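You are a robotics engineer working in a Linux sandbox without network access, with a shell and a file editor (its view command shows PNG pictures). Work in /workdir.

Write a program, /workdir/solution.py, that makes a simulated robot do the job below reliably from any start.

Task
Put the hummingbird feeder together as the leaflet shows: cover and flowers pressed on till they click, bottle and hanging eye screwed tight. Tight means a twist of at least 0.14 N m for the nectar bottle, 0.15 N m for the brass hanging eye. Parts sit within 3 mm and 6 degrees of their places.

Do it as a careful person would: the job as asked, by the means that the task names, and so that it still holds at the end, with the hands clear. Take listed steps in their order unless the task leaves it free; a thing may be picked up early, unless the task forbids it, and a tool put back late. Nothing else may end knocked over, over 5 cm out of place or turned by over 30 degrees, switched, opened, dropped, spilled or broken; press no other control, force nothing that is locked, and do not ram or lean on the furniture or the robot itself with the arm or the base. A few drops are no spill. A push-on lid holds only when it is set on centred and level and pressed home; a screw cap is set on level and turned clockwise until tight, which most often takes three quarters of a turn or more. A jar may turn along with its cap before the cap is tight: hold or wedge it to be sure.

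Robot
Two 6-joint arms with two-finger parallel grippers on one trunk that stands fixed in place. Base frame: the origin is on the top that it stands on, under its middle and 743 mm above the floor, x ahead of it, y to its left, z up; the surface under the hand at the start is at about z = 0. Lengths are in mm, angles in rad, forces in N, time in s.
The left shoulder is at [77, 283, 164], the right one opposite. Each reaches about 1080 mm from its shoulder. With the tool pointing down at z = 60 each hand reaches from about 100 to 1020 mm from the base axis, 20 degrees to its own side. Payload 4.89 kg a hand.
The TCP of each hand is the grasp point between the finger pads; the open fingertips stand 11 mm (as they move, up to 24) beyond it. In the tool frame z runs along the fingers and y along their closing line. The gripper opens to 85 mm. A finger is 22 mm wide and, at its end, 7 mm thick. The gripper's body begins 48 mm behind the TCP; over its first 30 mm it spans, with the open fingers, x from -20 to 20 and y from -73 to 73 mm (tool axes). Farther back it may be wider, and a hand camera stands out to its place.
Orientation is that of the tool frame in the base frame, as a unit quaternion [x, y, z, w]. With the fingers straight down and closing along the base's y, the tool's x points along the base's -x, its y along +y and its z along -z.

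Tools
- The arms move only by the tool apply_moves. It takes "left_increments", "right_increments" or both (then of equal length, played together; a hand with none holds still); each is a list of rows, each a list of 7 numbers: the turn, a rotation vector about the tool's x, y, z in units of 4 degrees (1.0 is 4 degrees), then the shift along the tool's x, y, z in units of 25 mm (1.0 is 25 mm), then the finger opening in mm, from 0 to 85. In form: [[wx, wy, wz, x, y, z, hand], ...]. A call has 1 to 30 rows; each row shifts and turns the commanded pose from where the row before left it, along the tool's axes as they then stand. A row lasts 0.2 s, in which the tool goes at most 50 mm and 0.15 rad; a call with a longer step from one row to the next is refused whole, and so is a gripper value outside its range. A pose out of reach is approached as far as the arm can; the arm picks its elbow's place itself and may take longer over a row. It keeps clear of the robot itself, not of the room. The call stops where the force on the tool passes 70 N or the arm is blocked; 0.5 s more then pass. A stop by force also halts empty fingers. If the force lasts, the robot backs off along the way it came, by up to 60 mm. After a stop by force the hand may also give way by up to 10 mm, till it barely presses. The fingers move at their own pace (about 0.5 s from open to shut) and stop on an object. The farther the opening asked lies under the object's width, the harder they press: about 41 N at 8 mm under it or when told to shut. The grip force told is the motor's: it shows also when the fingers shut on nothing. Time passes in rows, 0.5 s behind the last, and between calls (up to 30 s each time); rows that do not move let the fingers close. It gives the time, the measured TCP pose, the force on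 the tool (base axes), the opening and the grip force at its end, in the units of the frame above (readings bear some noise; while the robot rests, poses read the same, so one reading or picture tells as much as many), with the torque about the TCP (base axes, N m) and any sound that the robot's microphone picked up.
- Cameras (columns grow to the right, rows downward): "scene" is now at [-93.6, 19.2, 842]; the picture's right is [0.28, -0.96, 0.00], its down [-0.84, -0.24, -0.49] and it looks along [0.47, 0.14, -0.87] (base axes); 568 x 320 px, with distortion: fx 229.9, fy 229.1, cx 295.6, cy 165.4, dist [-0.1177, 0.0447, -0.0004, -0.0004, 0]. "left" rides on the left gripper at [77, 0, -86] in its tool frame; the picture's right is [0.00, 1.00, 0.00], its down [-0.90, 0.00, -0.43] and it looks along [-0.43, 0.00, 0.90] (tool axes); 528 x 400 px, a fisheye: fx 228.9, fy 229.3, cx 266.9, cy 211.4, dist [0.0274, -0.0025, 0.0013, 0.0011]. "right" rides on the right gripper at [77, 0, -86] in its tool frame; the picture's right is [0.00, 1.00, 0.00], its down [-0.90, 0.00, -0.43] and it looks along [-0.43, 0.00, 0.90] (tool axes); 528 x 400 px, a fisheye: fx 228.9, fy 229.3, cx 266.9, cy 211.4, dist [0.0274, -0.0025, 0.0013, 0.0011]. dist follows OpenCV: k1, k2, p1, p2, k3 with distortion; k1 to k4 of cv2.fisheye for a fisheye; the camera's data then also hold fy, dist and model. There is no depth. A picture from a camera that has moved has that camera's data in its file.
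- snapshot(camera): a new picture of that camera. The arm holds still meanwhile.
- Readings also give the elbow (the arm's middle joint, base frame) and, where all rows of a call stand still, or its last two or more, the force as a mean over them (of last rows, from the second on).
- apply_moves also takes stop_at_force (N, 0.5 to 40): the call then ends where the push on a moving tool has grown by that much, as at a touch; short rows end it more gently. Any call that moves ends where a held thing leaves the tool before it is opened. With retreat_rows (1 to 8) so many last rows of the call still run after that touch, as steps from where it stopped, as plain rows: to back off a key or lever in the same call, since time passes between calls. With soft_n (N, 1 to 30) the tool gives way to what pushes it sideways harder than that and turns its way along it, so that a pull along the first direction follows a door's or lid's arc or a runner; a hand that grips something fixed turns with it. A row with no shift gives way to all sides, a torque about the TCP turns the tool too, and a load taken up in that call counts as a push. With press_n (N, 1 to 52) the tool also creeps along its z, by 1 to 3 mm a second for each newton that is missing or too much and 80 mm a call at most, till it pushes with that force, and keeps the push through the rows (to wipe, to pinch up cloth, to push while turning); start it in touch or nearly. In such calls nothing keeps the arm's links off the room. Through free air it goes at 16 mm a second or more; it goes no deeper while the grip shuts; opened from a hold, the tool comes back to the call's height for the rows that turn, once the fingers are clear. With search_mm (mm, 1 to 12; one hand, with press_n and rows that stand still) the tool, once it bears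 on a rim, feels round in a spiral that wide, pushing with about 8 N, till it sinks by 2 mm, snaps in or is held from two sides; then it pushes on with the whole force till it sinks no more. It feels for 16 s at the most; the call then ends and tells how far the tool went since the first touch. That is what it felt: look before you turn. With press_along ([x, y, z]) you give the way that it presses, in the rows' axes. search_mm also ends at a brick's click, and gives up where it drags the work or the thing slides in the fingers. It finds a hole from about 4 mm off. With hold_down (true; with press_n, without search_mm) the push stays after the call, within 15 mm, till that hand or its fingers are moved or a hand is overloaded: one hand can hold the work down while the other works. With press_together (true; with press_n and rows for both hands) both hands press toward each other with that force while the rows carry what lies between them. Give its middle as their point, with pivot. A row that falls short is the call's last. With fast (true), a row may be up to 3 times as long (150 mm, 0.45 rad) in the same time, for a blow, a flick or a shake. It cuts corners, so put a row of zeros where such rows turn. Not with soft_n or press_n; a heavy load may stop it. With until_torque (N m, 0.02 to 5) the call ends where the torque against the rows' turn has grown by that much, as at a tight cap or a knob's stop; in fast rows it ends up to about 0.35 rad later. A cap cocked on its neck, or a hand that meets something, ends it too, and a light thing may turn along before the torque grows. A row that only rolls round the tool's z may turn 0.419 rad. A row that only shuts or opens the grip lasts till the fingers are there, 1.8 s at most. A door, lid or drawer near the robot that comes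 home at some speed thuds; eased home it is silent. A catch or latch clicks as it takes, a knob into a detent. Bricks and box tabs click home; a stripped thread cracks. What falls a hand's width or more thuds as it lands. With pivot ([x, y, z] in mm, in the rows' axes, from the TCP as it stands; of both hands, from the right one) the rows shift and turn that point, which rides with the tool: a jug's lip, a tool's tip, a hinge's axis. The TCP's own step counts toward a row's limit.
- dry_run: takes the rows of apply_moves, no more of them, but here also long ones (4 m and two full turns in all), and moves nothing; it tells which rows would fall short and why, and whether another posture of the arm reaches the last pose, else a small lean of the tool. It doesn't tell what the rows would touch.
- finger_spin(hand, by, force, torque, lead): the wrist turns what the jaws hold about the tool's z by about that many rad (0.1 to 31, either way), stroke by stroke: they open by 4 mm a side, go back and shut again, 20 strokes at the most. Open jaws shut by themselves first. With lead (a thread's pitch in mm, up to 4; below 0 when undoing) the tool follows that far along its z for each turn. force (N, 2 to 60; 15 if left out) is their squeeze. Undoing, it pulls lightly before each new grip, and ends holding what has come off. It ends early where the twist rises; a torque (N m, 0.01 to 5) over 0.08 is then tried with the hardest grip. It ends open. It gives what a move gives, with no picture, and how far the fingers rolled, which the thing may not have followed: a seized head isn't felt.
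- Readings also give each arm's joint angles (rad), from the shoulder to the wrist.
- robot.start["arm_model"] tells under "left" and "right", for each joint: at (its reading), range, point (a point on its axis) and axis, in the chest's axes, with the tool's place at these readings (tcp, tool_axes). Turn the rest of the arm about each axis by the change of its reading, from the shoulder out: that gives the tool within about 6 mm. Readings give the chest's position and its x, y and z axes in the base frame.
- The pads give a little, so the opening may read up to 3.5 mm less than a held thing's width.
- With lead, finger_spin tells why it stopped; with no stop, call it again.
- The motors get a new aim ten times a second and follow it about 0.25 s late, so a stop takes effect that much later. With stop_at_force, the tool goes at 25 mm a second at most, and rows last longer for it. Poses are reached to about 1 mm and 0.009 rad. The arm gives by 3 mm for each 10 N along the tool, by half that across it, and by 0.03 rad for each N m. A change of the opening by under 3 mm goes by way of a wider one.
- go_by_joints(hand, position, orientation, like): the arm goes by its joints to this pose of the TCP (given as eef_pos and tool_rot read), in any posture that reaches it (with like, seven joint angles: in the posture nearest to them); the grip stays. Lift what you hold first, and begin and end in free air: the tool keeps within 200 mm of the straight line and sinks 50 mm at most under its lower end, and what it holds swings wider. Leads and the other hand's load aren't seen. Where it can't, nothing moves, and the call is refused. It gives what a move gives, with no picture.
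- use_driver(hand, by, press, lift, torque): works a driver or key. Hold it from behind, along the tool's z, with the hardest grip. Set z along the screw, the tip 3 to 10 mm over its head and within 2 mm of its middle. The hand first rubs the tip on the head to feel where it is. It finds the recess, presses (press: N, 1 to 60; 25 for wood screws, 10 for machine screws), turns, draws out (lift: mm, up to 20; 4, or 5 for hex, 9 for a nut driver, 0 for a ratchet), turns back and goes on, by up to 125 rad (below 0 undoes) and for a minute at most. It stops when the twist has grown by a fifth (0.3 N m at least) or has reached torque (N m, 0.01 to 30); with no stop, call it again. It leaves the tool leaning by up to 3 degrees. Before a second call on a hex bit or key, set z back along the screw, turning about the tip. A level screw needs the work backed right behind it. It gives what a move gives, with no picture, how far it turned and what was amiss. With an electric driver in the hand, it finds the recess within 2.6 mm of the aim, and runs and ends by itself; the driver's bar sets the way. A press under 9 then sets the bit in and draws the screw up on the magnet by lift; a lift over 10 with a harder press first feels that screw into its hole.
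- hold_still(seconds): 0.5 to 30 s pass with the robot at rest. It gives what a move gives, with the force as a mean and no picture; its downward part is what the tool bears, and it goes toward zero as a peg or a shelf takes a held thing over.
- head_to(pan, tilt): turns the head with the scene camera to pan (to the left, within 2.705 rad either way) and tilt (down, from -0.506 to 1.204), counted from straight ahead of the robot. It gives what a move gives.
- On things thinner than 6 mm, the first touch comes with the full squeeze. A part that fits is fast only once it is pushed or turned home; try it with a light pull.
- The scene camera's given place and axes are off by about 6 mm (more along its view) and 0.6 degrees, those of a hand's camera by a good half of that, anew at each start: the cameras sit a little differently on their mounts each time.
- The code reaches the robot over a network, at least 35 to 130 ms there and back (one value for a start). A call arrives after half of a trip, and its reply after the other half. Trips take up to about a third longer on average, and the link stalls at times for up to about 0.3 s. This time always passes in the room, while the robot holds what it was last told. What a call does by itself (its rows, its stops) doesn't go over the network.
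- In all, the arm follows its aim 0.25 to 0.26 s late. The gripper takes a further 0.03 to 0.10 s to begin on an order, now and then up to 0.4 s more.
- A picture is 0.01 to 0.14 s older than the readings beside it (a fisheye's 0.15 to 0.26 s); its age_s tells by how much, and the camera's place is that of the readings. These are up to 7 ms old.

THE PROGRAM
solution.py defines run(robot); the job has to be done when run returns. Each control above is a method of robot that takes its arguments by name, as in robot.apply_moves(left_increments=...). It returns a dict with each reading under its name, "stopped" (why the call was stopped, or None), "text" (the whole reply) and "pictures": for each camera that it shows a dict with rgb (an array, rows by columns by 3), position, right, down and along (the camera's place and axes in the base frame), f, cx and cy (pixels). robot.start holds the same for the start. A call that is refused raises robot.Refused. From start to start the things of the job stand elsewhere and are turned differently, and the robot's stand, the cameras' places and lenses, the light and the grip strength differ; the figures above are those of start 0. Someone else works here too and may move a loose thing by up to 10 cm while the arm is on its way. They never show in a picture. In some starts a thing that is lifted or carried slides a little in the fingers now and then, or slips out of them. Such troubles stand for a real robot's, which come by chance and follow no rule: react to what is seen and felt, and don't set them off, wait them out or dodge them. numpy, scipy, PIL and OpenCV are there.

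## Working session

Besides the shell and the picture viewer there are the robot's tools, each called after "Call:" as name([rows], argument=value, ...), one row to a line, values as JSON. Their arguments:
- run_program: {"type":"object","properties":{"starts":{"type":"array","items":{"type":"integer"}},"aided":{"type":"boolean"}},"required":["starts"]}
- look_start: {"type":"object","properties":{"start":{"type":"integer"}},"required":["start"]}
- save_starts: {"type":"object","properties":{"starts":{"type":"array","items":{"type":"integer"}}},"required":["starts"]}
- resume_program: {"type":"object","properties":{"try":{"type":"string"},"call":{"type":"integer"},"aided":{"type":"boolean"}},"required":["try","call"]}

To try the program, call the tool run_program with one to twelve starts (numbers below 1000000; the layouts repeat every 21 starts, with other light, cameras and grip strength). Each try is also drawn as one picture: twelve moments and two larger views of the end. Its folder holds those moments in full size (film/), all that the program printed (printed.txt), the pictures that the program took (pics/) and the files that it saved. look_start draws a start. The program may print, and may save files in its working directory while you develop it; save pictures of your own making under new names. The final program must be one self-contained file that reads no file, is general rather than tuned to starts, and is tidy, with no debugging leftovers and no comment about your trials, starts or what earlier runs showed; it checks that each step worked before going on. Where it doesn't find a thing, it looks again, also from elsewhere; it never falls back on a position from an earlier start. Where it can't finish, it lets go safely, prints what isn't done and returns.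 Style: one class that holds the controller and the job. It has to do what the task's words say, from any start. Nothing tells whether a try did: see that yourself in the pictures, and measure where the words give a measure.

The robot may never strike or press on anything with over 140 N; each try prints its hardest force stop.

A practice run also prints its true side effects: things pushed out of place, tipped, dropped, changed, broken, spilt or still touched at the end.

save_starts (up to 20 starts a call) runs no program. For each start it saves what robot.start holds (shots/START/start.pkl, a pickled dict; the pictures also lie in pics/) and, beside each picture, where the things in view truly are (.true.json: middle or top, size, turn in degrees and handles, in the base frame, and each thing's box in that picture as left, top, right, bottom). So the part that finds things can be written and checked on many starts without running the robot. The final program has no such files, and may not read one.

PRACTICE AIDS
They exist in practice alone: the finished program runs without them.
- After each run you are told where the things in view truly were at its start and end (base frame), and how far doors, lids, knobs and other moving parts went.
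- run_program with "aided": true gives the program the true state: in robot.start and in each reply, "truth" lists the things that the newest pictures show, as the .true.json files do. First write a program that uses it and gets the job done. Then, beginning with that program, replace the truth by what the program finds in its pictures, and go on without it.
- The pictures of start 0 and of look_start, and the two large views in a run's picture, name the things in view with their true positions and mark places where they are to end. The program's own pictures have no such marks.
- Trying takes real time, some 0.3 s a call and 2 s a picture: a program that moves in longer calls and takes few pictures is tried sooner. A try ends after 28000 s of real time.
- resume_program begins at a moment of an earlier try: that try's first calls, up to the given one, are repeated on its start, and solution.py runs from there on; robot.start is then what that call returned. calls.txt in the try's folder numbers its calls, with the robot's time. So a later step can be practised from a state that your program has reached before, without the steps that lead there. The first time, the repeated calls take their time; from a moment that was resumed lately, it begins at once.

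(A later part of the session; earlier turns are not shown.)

```bash
cd /workdir && cat src/g4_job*; sed -n 50,70p src/g3_handling.py
```

```text
    # ------------------------------------------------------------ putting parts on

    def seats(self, kind):
        """Poses in which a part of this kind is home on the feeder as it now stands."""
        base, places, spins = self.feeder[:2][-1].pose, [np.zeros(3)], YAWS[::6] if kind == "cover" else YAWS
        if kind == "flower":
            filled = [thing.pose[:3, 3] for thing in self.feeder if thing.kind == "flower"]
            places = [hole for hole in HOLES if all(np.linalg.norm(apply(base, hole) - flower) > 25 for flower in filled)]
        elif kind in ("roof", "cup", "eye"):
            places = [apply(inverse(base) @ thing.pose, 192 * UP) for thing in self.feeder if thing.kind == "bottle"] or places
        return np.array([frame([*apply(base, place)[:2], FITS[kind][3]], turn(UP * (yaw_of(base) + spin)))
                         for place in places for spin in spins])

    def over_seat(self, part):
        return min(gap(seat, part.pose) for seat in self.seats(part.kind)) < 8

    def bring(self, part):
        """Carries the held part to the feeder, measures both, and holds the part over its seat. Gives that seat."""
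        hand, (rim, _, _, home) = part.hand, FITS[part.kind]
        aside = 45 + max(radius for radius, _ in SHAPES[part.kind]["profile"])
        for number in range(4):
            tools = self.seats(part.kind) @ inverse(part.in_hand)
            clear = self.feeder_top() + 22 - home
            rise = max(clear + ROD_SLIDE * (part.kind == "bottle"), self.feeder_top() + 0.9 * aside - tools[0, 2, 3]) + 50 * number
            lookouts = (tools + frame(rise * UP) - np.eye(4)) @ frame([-aside, 0, 0])
            room = np.minimum(self.workable(hand, tools, 0.5, part.width + 8), self.workable(hand, lookouts))
            cost = abs(self.roll(hand, tools) - (2.6 if part.kind in PITCH else self.roll(hand) / 2)) - 0.5 * np.minimum(room, 6)
            for k in [k for k in np.argsort(cost) if room[k] >= 0][:4]:
                if self.travel(hand, lookouts[k], [tools[k]]):
                    break
            else:
                raise RuntimeError(f"no way to the feeder with the {NAMES[part.kind]}")
            view = self.look(hand)
            if not self.fit_held(view) or np.pi - tilt_of(part.in_hand) > (0.12 if part.kind in PITCH else 0.5):
                raise RuntimeError(f"the {NAMES[part.kind]} has turned in the fingers")
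            if self.fit_feeder([view]):
                seat = self.seats(part.kind)[k]
                tool = seat @ inverse(part.in_hand)
                if gap(tool, tools[k]) < 30 and np.linalg.norm(turn_vector(tool[:3, :3] @ tools[k][:3, :3].T)) < 0.35:
                    self.move(hand, shifted(tool, clear * UP), 15.0)
                    self.carried()
                    return seat
        raise RuntimeError("the feeder is not to be seen")

    def hold_at(self, pose):
        """Brings the held part's foot over the place of this pose."""
        part = self.held
        for _ in range(3):
            error = (pose - self.carried())[:3, 3]
            if np.linalg.norm(error * [1, 1, 0.3]) < 0.45 * FITS[part.kind][2]:
                return
            self.move(part.hand, pose @ inverse(part.in_hand), 6.0, stop_at_force=4.0)

    def tap(self, part, aim, depth):
        """Lowers the held part from this pose until it touches, by this depth at most. Gives its pose then."""
        self.hold_at(aim)
        force = 4.0 if part.kind in SNAPS else 2.5
        return self.lower(shifted(self.carried(), (aim[2, 3] - depth - part.pose[2, 3]) * UP), force, 0.8)

    def feel_in(self, part, seat):
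        """Taps the held part on the likeliest spots round its seat. Tells whether it sank in, and else lifts it clear."""
        rim, sink, capture, home = FITS[part.kind]
        spots = np.stack(np.meshgrid(*[np.arange(-4, 4.1, 0.25)] * 2), -1).reshape(-1, 2)
        belief = (1 + (spots ** 2).sum(1) / 2.5) ** -3
        catches = np.exp(-(np.linalg.norm(spots[:, None] - spots, axis=-1) / capture) ** 4)
        start = rim + 5
        if part.kind == "eye":
            rim = self.tap(part, shifted(seat, [4, 0, start - home]), 10)[2, 3]
            start = rim + 2.5
        for _ in range(12):
            if part.pose[2, 3] < start:
                self.lift(start - part.pose[2, 3])
            pose = self.tap(part, shifted(seat, [*spots[np.argmax(catches @ belief)], start - home]), start - rim + sink + 2.5)
            apart = np.linalg.norm(spots - (pose - seat)[:2, 3], axis=1) / capture
            if pose[2, 3] < rim - 0.6 * sink:
                part.axis = seat[:2, 3] + np.average(spots, 0, belief / (1 + (apart / 1.4) ** 6))
                return True
            if pose[2, 3] > rim + 8:
                break
            belief *= 1 - 0.85 * np.exp(-apart ** 4)
            rim = max(rim, pose[2, 3] - 0.3)
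            start = rim + 2.5
        self.lift(max(self.feeder_top() - part.pose[2, 3], 0) + 22)
        return False

    def clicked(self, part):
        return part.kind in SNAPS and "snap" in self.sounds[part.heard:]

    def sprung(self):
        """Whether a snap joint was heard to spring open and not to take again."""
        pops = self.sounds.count("pop")
        return pops > 0 and self.sounds.count("snap") - pops < sum(thing.kind in SNAPS for thing in self.feeder)

    def press(self, part):
        """Lowers the held part to its seat. Pushes harder each time until it clicks, if it is to click."""
        home = FITS[part.kind][3]
        for force in (4.0, 5.5, 7.0, 9.0) if part.kind in SNAPS else (2.5,):
            if self.carried()[2, 3] > home + 8:
                self.lower(shifted(part.pose, (home + 5 - part.pose[2, 3]) * UP), 2.5, 2.0)
            self.lower(shifted(part.pose, (home - 6 - part.pose[2, 3]) * UP), force, 0.5)
            if part.kind not in SNAPS or self.clicked(part) and part.pose[2, 3] < home + 2.5:
                return
            self.lift(1.0)

    def twist(self, part, angle, **options):
        """Turns the held part clockwise about the thread's axis, as far as one call can."""
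        pose = self.carried()
        angles = yaw_of(pose) - np.linspace(0, angle, int(angle / 0.135) + 2)[1:31]
        poses = [frame([*part.axis, pose[2, 3]], turn(UP * each)) @ inverse(part.in_hand) for each in angles]
        self.play(part.hand, poses, **options)
        self.carried()

    def bear_down(self, part, push, angle=0.0):
        """Pushes on the held part, yielding sideways, and turns it a little by the wrist alone. Gives the torque against that."""
        rows = [[0, 0, float(np.degrees(angle) / 8), 0, 0, 0, 0]] * (2 if angle else 3)
        self.call("apply_moves", **{part.hand + "_increments": rows}, press_n=push, soft_n=1.0)
        self.carried()
        return self.reading[part.hand + "_ft_torque"][2]

    def wind_back(self, part, firmly):
        """Lets go of a part that is being screwed on, turns the wrist back and takes hold again.

        The eye's ring can also be turned between fingers that stay a little apart, which does not rock the feeder.
        """
        hand, (height, depth, width) = part.hand, TWIST_GRIPS[part.kind]
        if part.grip[2] == height and not part.slack:
            self.bear_down(part, 4.0)
        back = np.pi * (self.roll(hand) < -0.7) + part.slack * firmly if part.kind == "eye" else max(2.75 - self.roll(hand), 0)
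        axes, count = turn(UP * (yaw_of(self.tool(hand)) + np.pi + back)), int(back / 0.35) + 1
        part.level = np.clip(self.carried()[2, 3] - 0.5 * bool(part.slack), FITS[part.kind][3], part.level)
        part.grip, part.opening, part.slack = height * UP, 42.0, 0.0 if firmly else 0.26
        part.in_hand = inverse(frame((height - depth + fingertip(width)) * UP, fingers_down(0)))
        self.release(part)
        self.fingers(hand, 76)
        self.call("apply_moves", **{hand + "_increments": [[0, 0, -np.degrees(back) / 4 / count, 0, 0, 0, 76]] * count})
        if not (any(self.fit_feeder([self.look(hand)]) for _ in range(2)) and self.over_seat(part)):
            raise RuntimeError(f"the feeder has shifted under the {NAMES[part.kind]}")
        part.axis = self.seats(part.kind)[0, :2, 3]
        self.settle(hand, frame([*part.axis, part.level], axes) @ inverse(part.in_hand), 0.7 if firmly else 1.2)
        if firmly:
            self.shut(hand, width)
        else:
            self.fingers(hand, width + 12, width + 6)
        part.width = self.width(hand) if firmly else width

    def screw(self, part):
        """Turns the held part, stroke by stroke until it resists and then in short steps. Tells whether it got tight.

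        A push from above keeps the dish from turning along. The turning ends at once if a snap joint springs open.
        """
        hand, torques, turned = part.hand, [], 0.0
        self.square(part)
        part.level, part.slack = self.carried()[2, 3], 0.0
        while turned < 2 * np.pi * (2 + 6 / PITCH[part.kind]) and len(torques) < 30 and self.sounds.count("pop") == self.mended:
            before = self.roll(hand)
            if before < -2.5 or torques and part.slack or part.grip[2] != TWIST_GRIPS[part.kind][0]:
                self.wind_back(part, bool(torques) or part.kind != "eye")
            elif torques:
                torques.append(self.bear_down(part, 4.0 + 0.15 * max(len(torques) - 12, 0), 0.06))
            else:
                options = dict(until_torque=0.06) if part.slack else dict(until_torque=0.08, press_n=2.5)
                self.twist(part, before + 2.75, **options)
                torques = [0.0] * bool(self.reading["stopped"] or part.slack and turned > 8 * np.pi)
            turned += max(before - self.roll(hand), 0.06)
            if sum(sorted(torques[-6:])[-3:]) > 3 * TIGHT:
                return True
            if len(torques) > 4 and np.mean(torques[-4:]) < 0.05:
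                torques = []
        return False

    def poke(self, hand, spots):
        """Presses lightly with the shut fingers on one of these spots of the feeder, reaching in from the side."""
        bearings = np.arctan2(*(self.feeder[0].pose[:3, 3] - spots).T[1::-1])
        pose = self.reach_over(hand, np.array([fingertip_over(spot, bearing + aside, lean) for spot, bearing in zip(spots, bearings)
                                               for lean in (0.6, 0.8, 0.95) for aside in (0.0, -0.4, 0.4)]))
        if pose is not None:
            for force in (4.0, 7.0):
                if self.sprung():
                    self.move(hand, shifted(pose, -15 * UP), 0.6, stop_at_force=force)
                    self.move(hand, shifted(self.tool(hand), 4 * UP))
            self.back_off(hand)

    def snap_back(self, hand):
        """Presses on the cover, and then on each flower, until a joint that has sprung open clicks again."""
        self.calibrate(hand)
        self.view_feeder(hand, 40, 200 + self.feeder_top() / 3, 0.8, 0.0)
        between = apply(self.feeder[1].pose, HOLES @ turn(UP * np.pi / 4))
        for spots in [between] + [apply(thing.pose, [15.5 * UP]) for thing in self.feeder if thing.kind == "flower"]:
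            if self.sprung():
                self.poke(hand, spots)
        self.fingers(hand, 42)

    def mend(self, anyway=False):
        """Presses home again what has sprung open since the last time."""
        for hand in ("right", "left"):
            if self.sprung() and (anyway or self.sounds.count("pop") > self.mended):
                self.attempt(self.snap_back, hand, 2)
        self.mended = self.sounds.count("pop")

    def inspect(self, part):
        """Looks at a part that was put on and measures how high it sits. Tells whether it is on the feeder."""
        home, left_at = FITS[part.kind][3], part.pose[2, 3]
        part.pose = frame(min(self.seats(part.kind), key=lambda seat: gap(seat, part.pose))[:3, 3], turn(UP * yaw_of(part.pose)))
        self.feeder.append(part)
        for roll in (self.roll(part.hand) / 2, 2.0, -2.0):
            views = self.view_feeder(part.hand, middle_of(part.kind, part.pose)[2], 170 + extent(part.kind)[1], 0.8, roll)
            trials = []
            for above in {0, 3, max(round(left_at - home), 0)}:
                trial = SimpleNamespace(kind=part.kind, pose=shifted(part.pose, above * UP))
                agreement = fit_edges(views, [([trial], frame(trial.pose[:3, 3]), [0.2, 0.2, 3, 0, 0, 0])], self.others(part))
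                trials.append((agreement * (self.shows(trial, views[0]) > 0.2), trial.pose[2, 3]))
            if max(trials)[0] > 0.3:
                part.pose[2, 3] = max(trials)[1]
                return True
        self.feeder.remove(part)
        part.pose = frame(part.pose[:3, 3] * [1, 1, 0])
        return False

    def grip_again(self, part):
        """Takes hold of a part that is on the feeder but not yet home."""
        choice = self.best_grasp(part, [part.hand])
        if choice:
            self.fingers(part.hand, choice[2])
        if not (choice and self.travel(part.hand, choice[1] @ frame(-HOVER * UP)) and self.fit_feeder([self.look(part.hand)])):
            raise RuntimeError(f"no way back to the {NAMES[part.kind]}")
        self.grip(part, *(self.best_grasp(part, [part.hand]) or choice))
        self.feeder.remove(part)
        part.axis = part.pose[:2, 3]

    def mount(self, kind):
        """Puts one part on the feeder, makes it fast, and checks by ear and by sight that it is home."""
        self.mend()
        part, fresh = self.feeder[-1], self.feeder[-1].fast
        if fresh:
            part = self.fetch(kind)
            part.heard = len(self.sounds)
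            part.seated = any(self.feel_in(part, self.bring(part)) for _ in range(3))
            if not part.seated:
                raise RuntimeError(f"the {NAMES[kind]} does not go in")
        else:
            self.grip_again(part)
        if kind in PITCH:
            taken = self.screw(part)
        else:
            self.press(part)
            taken = kind not in SNAPS or self.clicked(part)
        leeway = 2.0 if not self.clicked(part) else 5.0 if part.pose[2, 3] < FITS[kind][3] + 2.5 else 3.0
        part.opening = part.width + 8 if kind == "flower" else part.opening
        self.let_go()
        if not self.inspect(part):
            raise RuntimeError(f"the {NAMES[kind]} did not stay on")
        part.fast = (taken or kind in SNAPS and not fresh) and part.pose[2, 3] < FITS[kind][3] + leeway
        if not part.fast:
            raise RuntimeError(f"the {NAMES[kind]} is not home yet")
        if not taken:
            print(f"The {NAMES[kind]} looks home, but was not heard to click.")
        part.pose[2, 3] = FITS[kind][3]

    def recover(self):
        """Leaves the hands empty and free after a step that went wrong. A part that is in its seat stays there."""
        if self.held and self.held.seated:
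            self.held, self.dropped = None, self.held
        for _ in range(3):
            try:
                if self.held:
                    over_feeder = gap(self.carried(), self.feeder[0].pose) < 60
                    self.lift(max(self.feeder_top() + 20 - self.held.pose[2, 3], 0) * over_feeder)
                    self.put_down()
            except (RuntimeError, self.robot.Refused) as trouble:
                print(f"While setting a part down: {trouble}")
        if self.held:
            self.lower(shifted(self.held.pose, -(self.held.pose[2, 3] + 20) * UP), 3.0, 4.0)
            self.let_go()
        part, self.dropped = self.dropped, None
        if part:
            self.release(part)
            self.back_off(part.hand)
            if not ((part.seated or self.over_seat(part)) and self.inspect(part)):
                part.pose = frame(part.pose[:3, 3] * [1, 1, 0])

    def attempt(self, step, kind, times):
        """Tries a step until it works. Tells whether it did."""
        for _ in range(times):
            try:
                step(kind)
                return True
            except (RuntimeError, self.robot.Refused) as trouble:
                print(f"Trying again: {trouble}")
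                self.recover()
        return False

    def assemble(self):
        self.survey()
        for number, kind in enumerate(ORDER):
            for later in ORDER[number + 1:] if kind == "bottle" else ():
                self.attempt(self.set_out, later, 3)
            if not self.attempt(self.mount, kind, 8):
                raise RuntimeError("still to go on: " + ", ".join(NAMES[kind] for kind in ORDER[number:]))
        self.mend(anyway=True)
        if self.sprung():
            raise RuntimeError("all parts are on, but a snap joint has sprung open")

    def run(self):
        try:
            self.assemble()
            print("The feeder is put together.")
        except (RuntimeError, self.robot.Refused) as trouble:
            print(f"Not done: {trouble}")
        for hand in HANDS:
            self.park(hand)


def run(robot):
    FeederJob(robot).run()
                room = self.room_from_things(balls, [part]).reshape(costs.shape)
                own = distance_to(part.kind, apply(inverse(part.pose), balls[..., :3])) - balls[..., 3]
                fits = (room > 1) & (own.min(1).reshape(costs.shape) > -0.5)
                for hand in hands:
                    cost = np.where(fits, costs + efforts[hand][:, None] - 1.5 * np.minimum(room, 5) - 0.2 * extra, np.inf)
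                    options.append((cost.min(), hand, poses.reshape(-1, 4, 4)[cost.argmin()], opening, width))
            cost, *choice = min(options, key=lambda option: option[0])
            if cost < np.inf:
                return choice
        return None

    def find(self, part):
        """Chooses a hand for a loose part and finds the part with its camera. Gives the hand and its view."""
        hands = sorted(HANDS, key=lambda hand: (hand not in self.calibrated, hand == "left"))
        choice = self.best_grasp(part, hands)
        hand = choice[0] if choice else min(HANDS, key=lambda hand: abs(np.linalg.norm(part.pose[:3, 3] - self.shoulder[hand]) - 550))
        self.calibrate(hand)
        middle, size = middle_of(part.kind, part.pose), extent(part.kind)[1]
        roll = 1.3 * (part.tries % 3 - 1) * bool(part.tries)
        for distance, slant, aside, reach in ((165 + size, 0.8, 0, 130), (300 + size, 0.5, 0.9, 170), (380 + size, 0.45, -1.5, 400)):
            views = self.look_at(hand, middle, distance, slant, roll + aside)
```

```bash
cd /workdir && cat x2.py x12.py sm.sh sm2.sh ed.py dev.py; ls runs | tail -20
```

```text
import pickle,time,traceback
np.set_printoptions(precision=1,suppress=True,linewidth=200)
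SAVE=True;CAP=1500;MAXTROUBLE=7
def f1(v): return '('+' '.join(f'{x:.1f}' for x in np.ravel(v))+')'
class Stop(Exception):pass
LOG=open('log.txt','w');_print=print;TROUBLE=[]
def print(*a):
    _print(*a);_print(*a,file=LOG,flush=True);TROUBLE.append(a)
    if len(TROUBLE)>MAXTROUBLE:raise Stop()
class Dev(FeederJob):
    n=0;truth=[];calls=0;t0=time.time()
    def log(self,*a): _print(f"{self.reading['t']:.0f}s r{time.time()-self.t0:.0f} c{self.calls} p{self.n}",*a,file=LOG,flush=True)
    def call(self,control,**kw):
        self.calls+=1
        if self.reading['t']>CAP or time.time()-self.t0>3600:raise Stop()
        super().call(control,**kw)
        h=re.findall(r"heard: (.*)", self.reading["text"])
        if h:self.log('HEARD',h)
        for l in self.reading['text'].split('\n'):
            if re.search('leant|short|slid|touch|brush',l) and 'as much as' not in l:self.log('NOTE',l[:160])
        if self.reading['stopped'] and 'as much as' not in self.reading['stopped'] and 'until_torque' not in kw:self.log('STOP',self.reading['stopped'][:150])
    def look(self,c):
        self.calls+=1
        r=self.robot.snapshot(camera=c);self.n+=1;self.truth=r.get('truth') or []
        v=self.view_of(c,r['pictures'][c]);v['n']=self.n
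        if SAVE:pickle.dump({'pic':r['pictures'][c],'last':{k:v for k,v in self.reading.items() if k!='pictures'},'truth':self.truth,'corr':self.correction[c],'hand':c,'corrs':dict(self.correction),'cal':set(self.calibrated),
          'things':[(t.kind,t.pose,t in self.feeder,t is self.held) for t in self.things],'in_hand':self.held.in_hand if self.held else None},open(f'{self.n:03d}.pkl','wb'))
        return v
    def err(self,t):
        T=[x for x in self.truth if x['name'].endswith(t.kind)]
        if not T:return ''
        m=t.pose[:3,3] if t.kind=='leaflet' else middle_of(t.kind,t.pose);x=min(T,key=lambda x:np.linalg.norm(m-x['centre']))
        return f"err{f1(m-x['centre'])} t{x['tilt']}"+(f" dyaw{np.degrees(wrap(yaw_of(t.pose)-np.radians(x['yaw']),np.pi/2)):.0f}" if t.kind in('cover','dish','eye') else '')
    def survey(self):
        super().survey();self.log('SURVEY',self.missing(),' '.join(f"{t.kind[:3]}({t.pose[0,3]:.0f},{t.pose[1,3]:.0f}"+(f" y{np.degrees(yaw_of(t.pose)):.0f})" if t.kind=='leaflet' else ')') for t in self.things))
    def recognise(self,part,views,reach=150.):
        b=part.pose;r=super().recognise(part,views,reach)
        self.log(' rec',part.kind,len(views),r,f1(part.pose[:3,3]),f'tilt{np.degrees(tilt_of(part.pose)):.0f} moved{gap(b,part.pose):.1f}',self.err(part));return r
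    def fit_feeder(self,views):
        b=self.feeder[0].pose;r=super().fit_feeder(views)
        self.log(' feeder',r,f1(self.feeder[0].pose[:2,3]),f'moved{gap(b,self.feeder[0].pose):.1f}',self.err(self.feeder[:2][-1]),*[f'rod{f1(apply(t.pose,192*UP)[:2])}' for t in self.feeder if t.kind=='bottle']);return r
    def in_reach(self,hand,poses):
        self.calls+=1;r=self.robot.dry_run(**self.rows(hand,self.tool(hand),poses))['text']
        if 'fall short' in r:self.log('DRY',r[:250])
        return 'fall short' not in r
    def calibrate(self,hand):
        if hand not in self.calibrated:
            super().calibrate(hand);C=self.correction[hand];self.log('CAL',hand,f1(C[:3,3]),f1(np.degrees(turn_vector(C[:3,:3]))*10),self.err(self.feeder[0]))
    def grip(self,part,hand,grasp,opening,width):
        self.grips=getattr(self,'grips',0)+1
        if self.grips>24:raise Stop()
        super().grip(part,hand,grasp,opening,width)
        self.log('GRIP',part.kind,hand,f'w{self.width(hand)} lean{np.degrees(np.pi-tilt_of(grasp)):.0f} roll{self.roll(hand):.1f}',f1(apply(part.in_hand,part.grip)))
    def fit_held(self,view):
        p=self.held;b=p.in_hand;r=super().fit_held(view)
        self.log(' held',p.kind,'shift',f1(apply(p.in_hand,p.grip)-apply(b,p.grip)),'deg',f1(np.degrees(turn_vector(p.in_hand[:3,:3]@b[:3,:3].T))),self.err(p));return r
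    def lower(self,pose,force,step):
        r=super().lower(pose,force,step);h=self.held.hand
        self.log('  low',f'f{force}',f1(r[:3,3]),'stop' if self.reading['stopped'] else '',f1(self.reading[h+'_wrist_force']));return r
    def feel_in(self,part,seat):
        self.log('FEEL',part.kind,f1(seat[:3,3]));return super().feel_in(part,seat)
    def twist(self,part,angle,**kw):
        super().twist(part,angle,**kw);r=self.reading[part.hand+'_ft_torque'][2]
        self.log('  tw',f'{angle:.2f} roll{self.roll(part.hand):.2f} T{r:.2f}',f1(part.pose[:3,3]),f1(self.reading[part.hand+'_wrist_force']),'stop' if self.reading['stopped'] else '')
    def bear_down(self,part,push,angle=0.):
        r=super().bear_down(part,push,angle)
        self.log("  tw",f"{angle:.2f} roll{self.roll(part.hand):.2f} T{r:.2f}",f1(part.pose[:3,3]),f1(self.reading[part.hand+'_wrist_force']));return r
    def drag(self,part):
        b=part.pose;super().drag(part);self.log('NOTE drag',part.kind,f1(b[:3,3]),f1(part.pose[:3,3]))
    def wind_back(self,part,firmly):
        super().wind_back(part,firmly);self.log('  wb',f'w{part.width} roll{self.roll(part.hand):.2f}',f1(self.carried()[:3,3]),f1(self.reading[part.hand+'_wrist_force']),f"T{self.reading[part.hand+'_ft_torque'][2]:.2f}")
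    def poke(self,hand,spots):
        super().poke(hand,spots);self.log('NOTE poke',hand,len(spots),self.sprung())
    def put_down(self):
        p=self.held;super().put_down();self.log('PUT',p.kind,f1(p.pose[:3,3]),f'tilt{np.degrees(tilt_of(p.pose)):.0f}')
    def inspect(self,part):
        r=super().inspect(part);self.log('INSPECT',part.kind,r,f'{part.pose[2,3]-FITS[part.kind][3]:.1f}',self.err(part),[(x['name'].split()[-1],x['yaw']) for x in self.truth if x['name'].split()[-1] in('dish','cover')]);return r
def run(robot):
    try:Dev(robot).run()
    except Stop:_print('capped')
    except Exception:_print(traceback.format_exc()[-1500:])
CAP=1300;MAXTROUBLE=30
class Dev(Dev):
    def drop(self,arg):
        kind,lean=arg;self.grips=0
        part=self.fetch(kind);h=part.hand;self.log('DROP',kind,lean)
        if lean:self.move(h,self.tool(h)@frame(axes=turn([0,lean,0])))
        self.carried();self.fingers(h,part.width+12,part.width+12,0);self.carried()
    def refetch(self,kind):
        self.fetch(kind);self.log('NOTE REFETCHED',kind);self.put_down()
    def assemble(self):
        self.survey();rng=np.random.default_rng(int(abs(self.robot.start['left_eef_pos'][0])*10))
        for kind in rng.permutation(['eye','cup','flower']).tolist()[:2]+['bottle']+rng.permutation(['eye','cup']).tolist():
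            if kind=='flower':
                k=['eye','cup','flower','cover','roof'][rng.integers(5)];p=self.next_part(k);self.attempt(self.drag,p,1);self.attempt(self.refetch,k,3);continue
            self.attempt(self.drop,(kind,rng.choice([-1,1])*{'eye':.9,'cup':1.,'bottle':.25}[kind]),1)
            self.log('NOTE RESULT',kind,self.attempt(self.refetch,kind,8))
#!/bin/bash
# sm.sh NNN: compact summary of the dev logs of a run_program call
for d in /workdir/runs/$1*; do echo "== $d"; python3 - $d <<'P'
import sys,re
out=[];taps=0;T=[]
for l in open(sys.argv[1]+'/log.txt'):
    l=l.rstrip();m=re.match(r'(\d+)s r\d+ c\d+ p(\d+) +(.*)',l)
    if not m:out.append('  !! '+l);continue
    t,p,s=m.groups();w=s.split()
    if w[0]=='low':taps+=1
    elif w[0]=='tw' and w[1]=='0.06':T.append(w[3][2:]+'/'+re.findall(r'([-\d.]+)\)',s)[-1])
    elif w[0]=='GRIP':out.append(f'{t}s p{p} {w[1]} {w[2][0]} {w[3]} {w[4]}');taps=0
    elif w[0]=='held':out[-1]+=' held'+re.sub(r'held \w+ shift ','',s).replace(' deg ','')
    elif w[0]=='PUT':out[-1]+=' '+s
    elif w[0]=='HEARD':out[-1]+=' '+w[1]
    elif w[0]=='INSPECT':out[-1]+=f' lows{taps} {" ".join(T)} -> {w[2]} {w[3]} @{t}';T=[]
    elif w[0] in('NOTE','STOP','DRY'):out.append(f'  {t}s p{p} '+s[:130])
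    elif w[0]=='SURVEY':out.append(f'{t}s p{p} '+s[:s.index(']')+1])
    elif w[0]=='CAL':out.append(f'{t}s p{p} '+s)
    elif w[0] in('rec','feeder'):
        mv=float(re.search(r'moved([\d.]+)',s).group(1));e=re.search(r'err\((.*?)\)',s)
        if mv>15 or 'False' in s or (e and max(abs(float(x)) for x in e.group(1).split()[:2])>3.5):out.append(f'  {t}s p{p} '+s[:110])
print('\n'.join(out))
P
done
#!/bin/bash
# sm2.sh NNN: only what is unusual
./sm.sh $1 | python3 -c "
import sys,re
for l in sys.stdin:
    l=l.rstrip()
    if re.match(r'\d+s p\d+ (SURVEY \[\]|CAL)',l) or re.match(r'  \d+s p\d+ feeder True .*moved\d\.',l) or 'put together' in l:continue
    m=re.match(r'\d+s p\d+ (flower|cover|roof|cup) .* lows(\d+) +-> True (\S+)',l)
    if m and int(m.group(2))<7 and abs(float(m.group(3)))<2 and 'pop' not in l:continue
    l=re.sub(r' held\(([^)]*)\)\(([^)]*)\) err\(([^)]*)\)',lambda m:m.group(0) if max(abs(float(x)) for g in m.groups() for x in g.split())>2.5 else '',l)
    print(re.sub(r'/[-\d.]+','',l)[:260] if l[0]!='=' else l[17:])
"
import re
def sub(f,old,new):
    p='/workdir/src/'+f.removesuffix('.py')+'.py';s=open(p).read();assert s.count(old)==1,(f,old,s.count(old));open(p,'w').write(s.replace(old,new))
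def fn(f,name,new):
    """replace a function or method by name"""
    p='/workdir/src/'+f.removesuffix('.py')+'.py';s=open(p).read();m=re.search(r'^( *)def '+name+r'\(',s,re.M);ind=m.group(1)
    e=re.search(r'^ {0,%d}(?=[^\s])'%len(ind),s[m.end():].split('\n',1)[1],re.M)
    off=m.end()+len(s[m.end():].split('\n',1)[0])+1
    end=off+e.start() if e else len(s)
    body=s[m.start():end];tail=body[len(body.rstrip('\n')):]
    open(p,'w').write(s[:m.start()]+(new.strip('\n')+tail if new else '')+s[end:])
import pickle,json,glob,os,sys,time
open('/workdir/v/all.py','w').write(''.join(open(f).read() for f in sorted(glob.glob('/workdir/src/*.py'))));exec(compile(open('/workdir/v/all.py').read(),'/workdir/v/all.py','exec'))
np.set_printoptions(precision=2,suppress=True,linewidth=170)
HEIGHT=dict(dish=30,cover=27,flower=21,bottle=192,roof=35,cup=28,eye=45,block=20,leaflet=265)
def truth_things(ts):
    out=[]
    for t in ts:
        k=t['name'].split()[-1]
        c=np.array(t['centre'],float)
        z=c[2]-HEIGHT[k]/2
        out.append(dict(kind=k,pose=frame([c[0],c[1],0 if abs(z)<.8 else z],turn(UP*np.radians(t['yaw']))),tilt=t['tilt'],centre=c))
    return out
JOB=FeederJob(SimpleNamespace(start=pickle.load(open('/workdir/shots/0/start.pkl','rb'))))
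def view_from(pic,last,hand,corr=np.eye(4)):
    JOB.reading=last;JOB.correction[hand]=corr;return JOB.view_of(hand,pic)
def draw(v,things,im=None,sc=1):
    im=cv2.resize(bgr(v),None,fx=sc,fy=sc,interpolation=cv2.INTER_CUBIC) if im is None else im
    for k,p in things:
        if k=='leaflet':P=wire(np.array([[-210,-96,0],[210,-96,0],[210,44,265],[-210,44,265],[-210,-96,0.]]),10)[0]
        elif k=='block':P=solids(k)[0][1]
        else:
            P=edges_of(k,apply(inverse(p),v['pose'][:3,3]))[0];P=P[~hidden(apply(p,P),v['pose'][:3,3],[SimpleNamespace(kind=k,pose=p)])]
        for q in (project(v,apply(p,P))+.5)*sc-.5:
            if abs(q).max()<1e4:cv2.circle(im,tuple(np.round(q).astype(int)),0 if sc<3 else 1,(255,255,0),-1)
    return im
def load(f,corr=np.eye(4)):
    d=pickle.load(open(f,'rb'));p=d['pic']
    hand=min(HANDS,key=lambda h:np.linalg.norm(np.subtract(d['last'][h+'_eef_pos'],p['position']))) if len(p['dist'])==4 else 'scene'
    v=view_from(p,d['last'],hand,corr);v['truth']=truth_things(d['truth'] or []);v['file']=f
    return v
def start_views(s):
    st=pickle.load(open(f'/workdir/shots/{s}/start.pkl','rb'));th={}
    for c in ['scene','left','right']:
        for t in json.load(open(f'/workdir/shots/{s}/pics/000_{c}.true.json'))['things']: th[(t['name'],tuple(t['centre']))]=t
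    return [view_from(st['pictures'][c],st,c) for c in ['scene','left','right']],truth_things(th.values())
def bgr(v): return np.clip(v['rgb'][:,:,::-1],0,255).astype(np.uint8)
def grid(ims,cols,out='/workdir/v/a.png'):
    h=max(i.shape[0] for i in ims);w=max(i.shape[1] for i in ims);rows=(len(ims)+cols-1)//cols
    M=np.zeros((h*rows,w*cols,3),np.uint8)
    for k,i in enumerate(ims):
        r,c=divmod(k,cols);M[r*h:r*h+i.shape[0],c*w:c*w+i.shape[1]]=i
    cv2.imwrite(out,M)
def restore(run,*ns):
    """JOB as it was at the last of these pictures; gives the views"""
    d0=glob.glob(f'/workdir/runs/{run}*')[0] if not os.path.isdir(run) else run;V=[]
    for n in ns:
        d=pickle.load(open(f'{d0}/{n:03d}.pkl','rb'));JOB.things=[];JOB.feeder=[];JOB.held=None
        for k,p,f,h in d['things']:
            JOB.add(k,p);t=JOB.things[-1]
            if f:JOB.feeder.append(t)
            if h:JOB.held=t;t.in_hand=d['in_hand'];t.hand=d['hand'];t.width=d['last'][d['hand']+'_opening'];t.grip=GRIPS[k][0][0]*UP
        JOB.feeder.sort(key=lambda t:(('dish',)+ORDER).index(t.kind))
        v=view_from(d['pic'],d['last'],d['hand'],d['corr']);v['truth']=truth_things(d['truth']);V.append(v)
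    return V
def nearest(kind,xy): return min(JOB.of_kind(kind),key=lambda t:np.linalg.norm(t.pose[:2,3]-xy))
def crop(v,things,at,half=100,sc=4):
    c=(project(v,np.array(at,float))*sc).astype(int);im=cv2.copyMakeBorder(draw(v,things,sc=sc),half,half,half,half,0)
    return im[c[1]:c[1]+2*half,c[0]:c[0]+2*half]
041_start71
041_start74
041_start79
041_start89
042_start58
042_start63
042_start66
042_start69
042_start71
042_start75
042_start79
042_start89
043_start0
043_start10
043_start12
043_start14
043_start2
043_start3
043_start6
043_start8
```

```bash
cd /workdir && grep -v "  low\|  tw" runs/043_start2/log.txt | sed -n '/DROP bottle/,/RESULT bottle/p' | cut -c1-170 | head -90; echo ------; grep -v "  low\|  tw" runs/043_start3/log.txt | sed -n '/DROP bottle/,$p' | cut -c1-170 | head -60
```

```text
------
294s r427 c120 p29 DROP bottle 0.25
297s r430 c122 p29 HEARD ['thud']
Trying again: the nectar bottle slipped out of the fingers
304s r438 c126 p30  rec bottle 1 False (182.6 -201.3 0.0) tilt0 moved0.0 err(-77.4 -135.3 63.0) t82
310s r444 c128 p31  rec bottle 1 False (182.6 -201.3 0.0) tilt0 moved0.0 err(-77.4 -135.3 63.0) t82
316s r452 c130 p32  rec bottle 1 False (182.6 -201.3 0.0) tilt0 moved0.0 err(-77.4 -135.3 63.0) t82
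390s r662 c155 p42 SURVEY [] dis(331,32) lea(618,313 y-97) cov(136,232) blo(310,-186) roo(541,-20) cup(278,213) flo(371,164) flo(148,-35) bot(171,-88) flo(152,107) flo(17
Trying again: the nectar bottle had to be searched for
427s r683 c158 p43  rec bottle 1 False (170.7 -87.7 26.0) tilt90 moved0.0 err(3.4 3.2 -7.0) t82
430s r687 c160 p44  rec bottle 1 True (177.6 -87.9 26.0) tilt90 moved7.0 err(9.0 7.6 -7.0) t82
434s r691 c162 p45  rec bottle 2 True (177.7 -88.9 26.0) tilt90 moved1.0 err(8.9 7.0 -7.0) t82
Trying again: no room to grip the nectar bottle
449s r708 c167 p46  rec bottle 1 True (171.5 -84.2 26.0) tilt90 moved7.7 err(6.3 -2.9 -7.0) t82
454s r714 c169 p47  rec bottle 2 True (166.8 -83.8 26.0) tilt90 moved4.7 err(1.1 0.5 -7.0) t82
Trying again: no way to the nectar bottle
475s r729 c176 p48  rec bottle 1 False (166.8 -83.8 26.0) tilt90 moved0.0 err(1.1 0.5 -7.0) t82
478s r733 c178 p49  rec bottle 1 True (176.9 -90.7 26.0) tilt90 moved12.2 err(7.7 6.6 -7.0) t82
483s r739 c180 p50  rec bottle 2 True (176.5 -91.5 26.0) tilt90 moved0.9 err(7.2 6.1 -7.0) t82
488s r747 c183 p51  rec bottle 3 True (168.4 -91.5 26.0) tilt90 moved8.1 err(0.4 1.8 -7.0) t82
499s r757 c189 p51 GRIP bottle right w52.2 lean45 roll-0.2 (-7.1 0.0 9.4)
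502s r766 c191 p52  held bottle shift (0.2 0.1 0.7) deg (-0.0 -0.0 0.1) err(0.6 0.7 -7.8) t81
```

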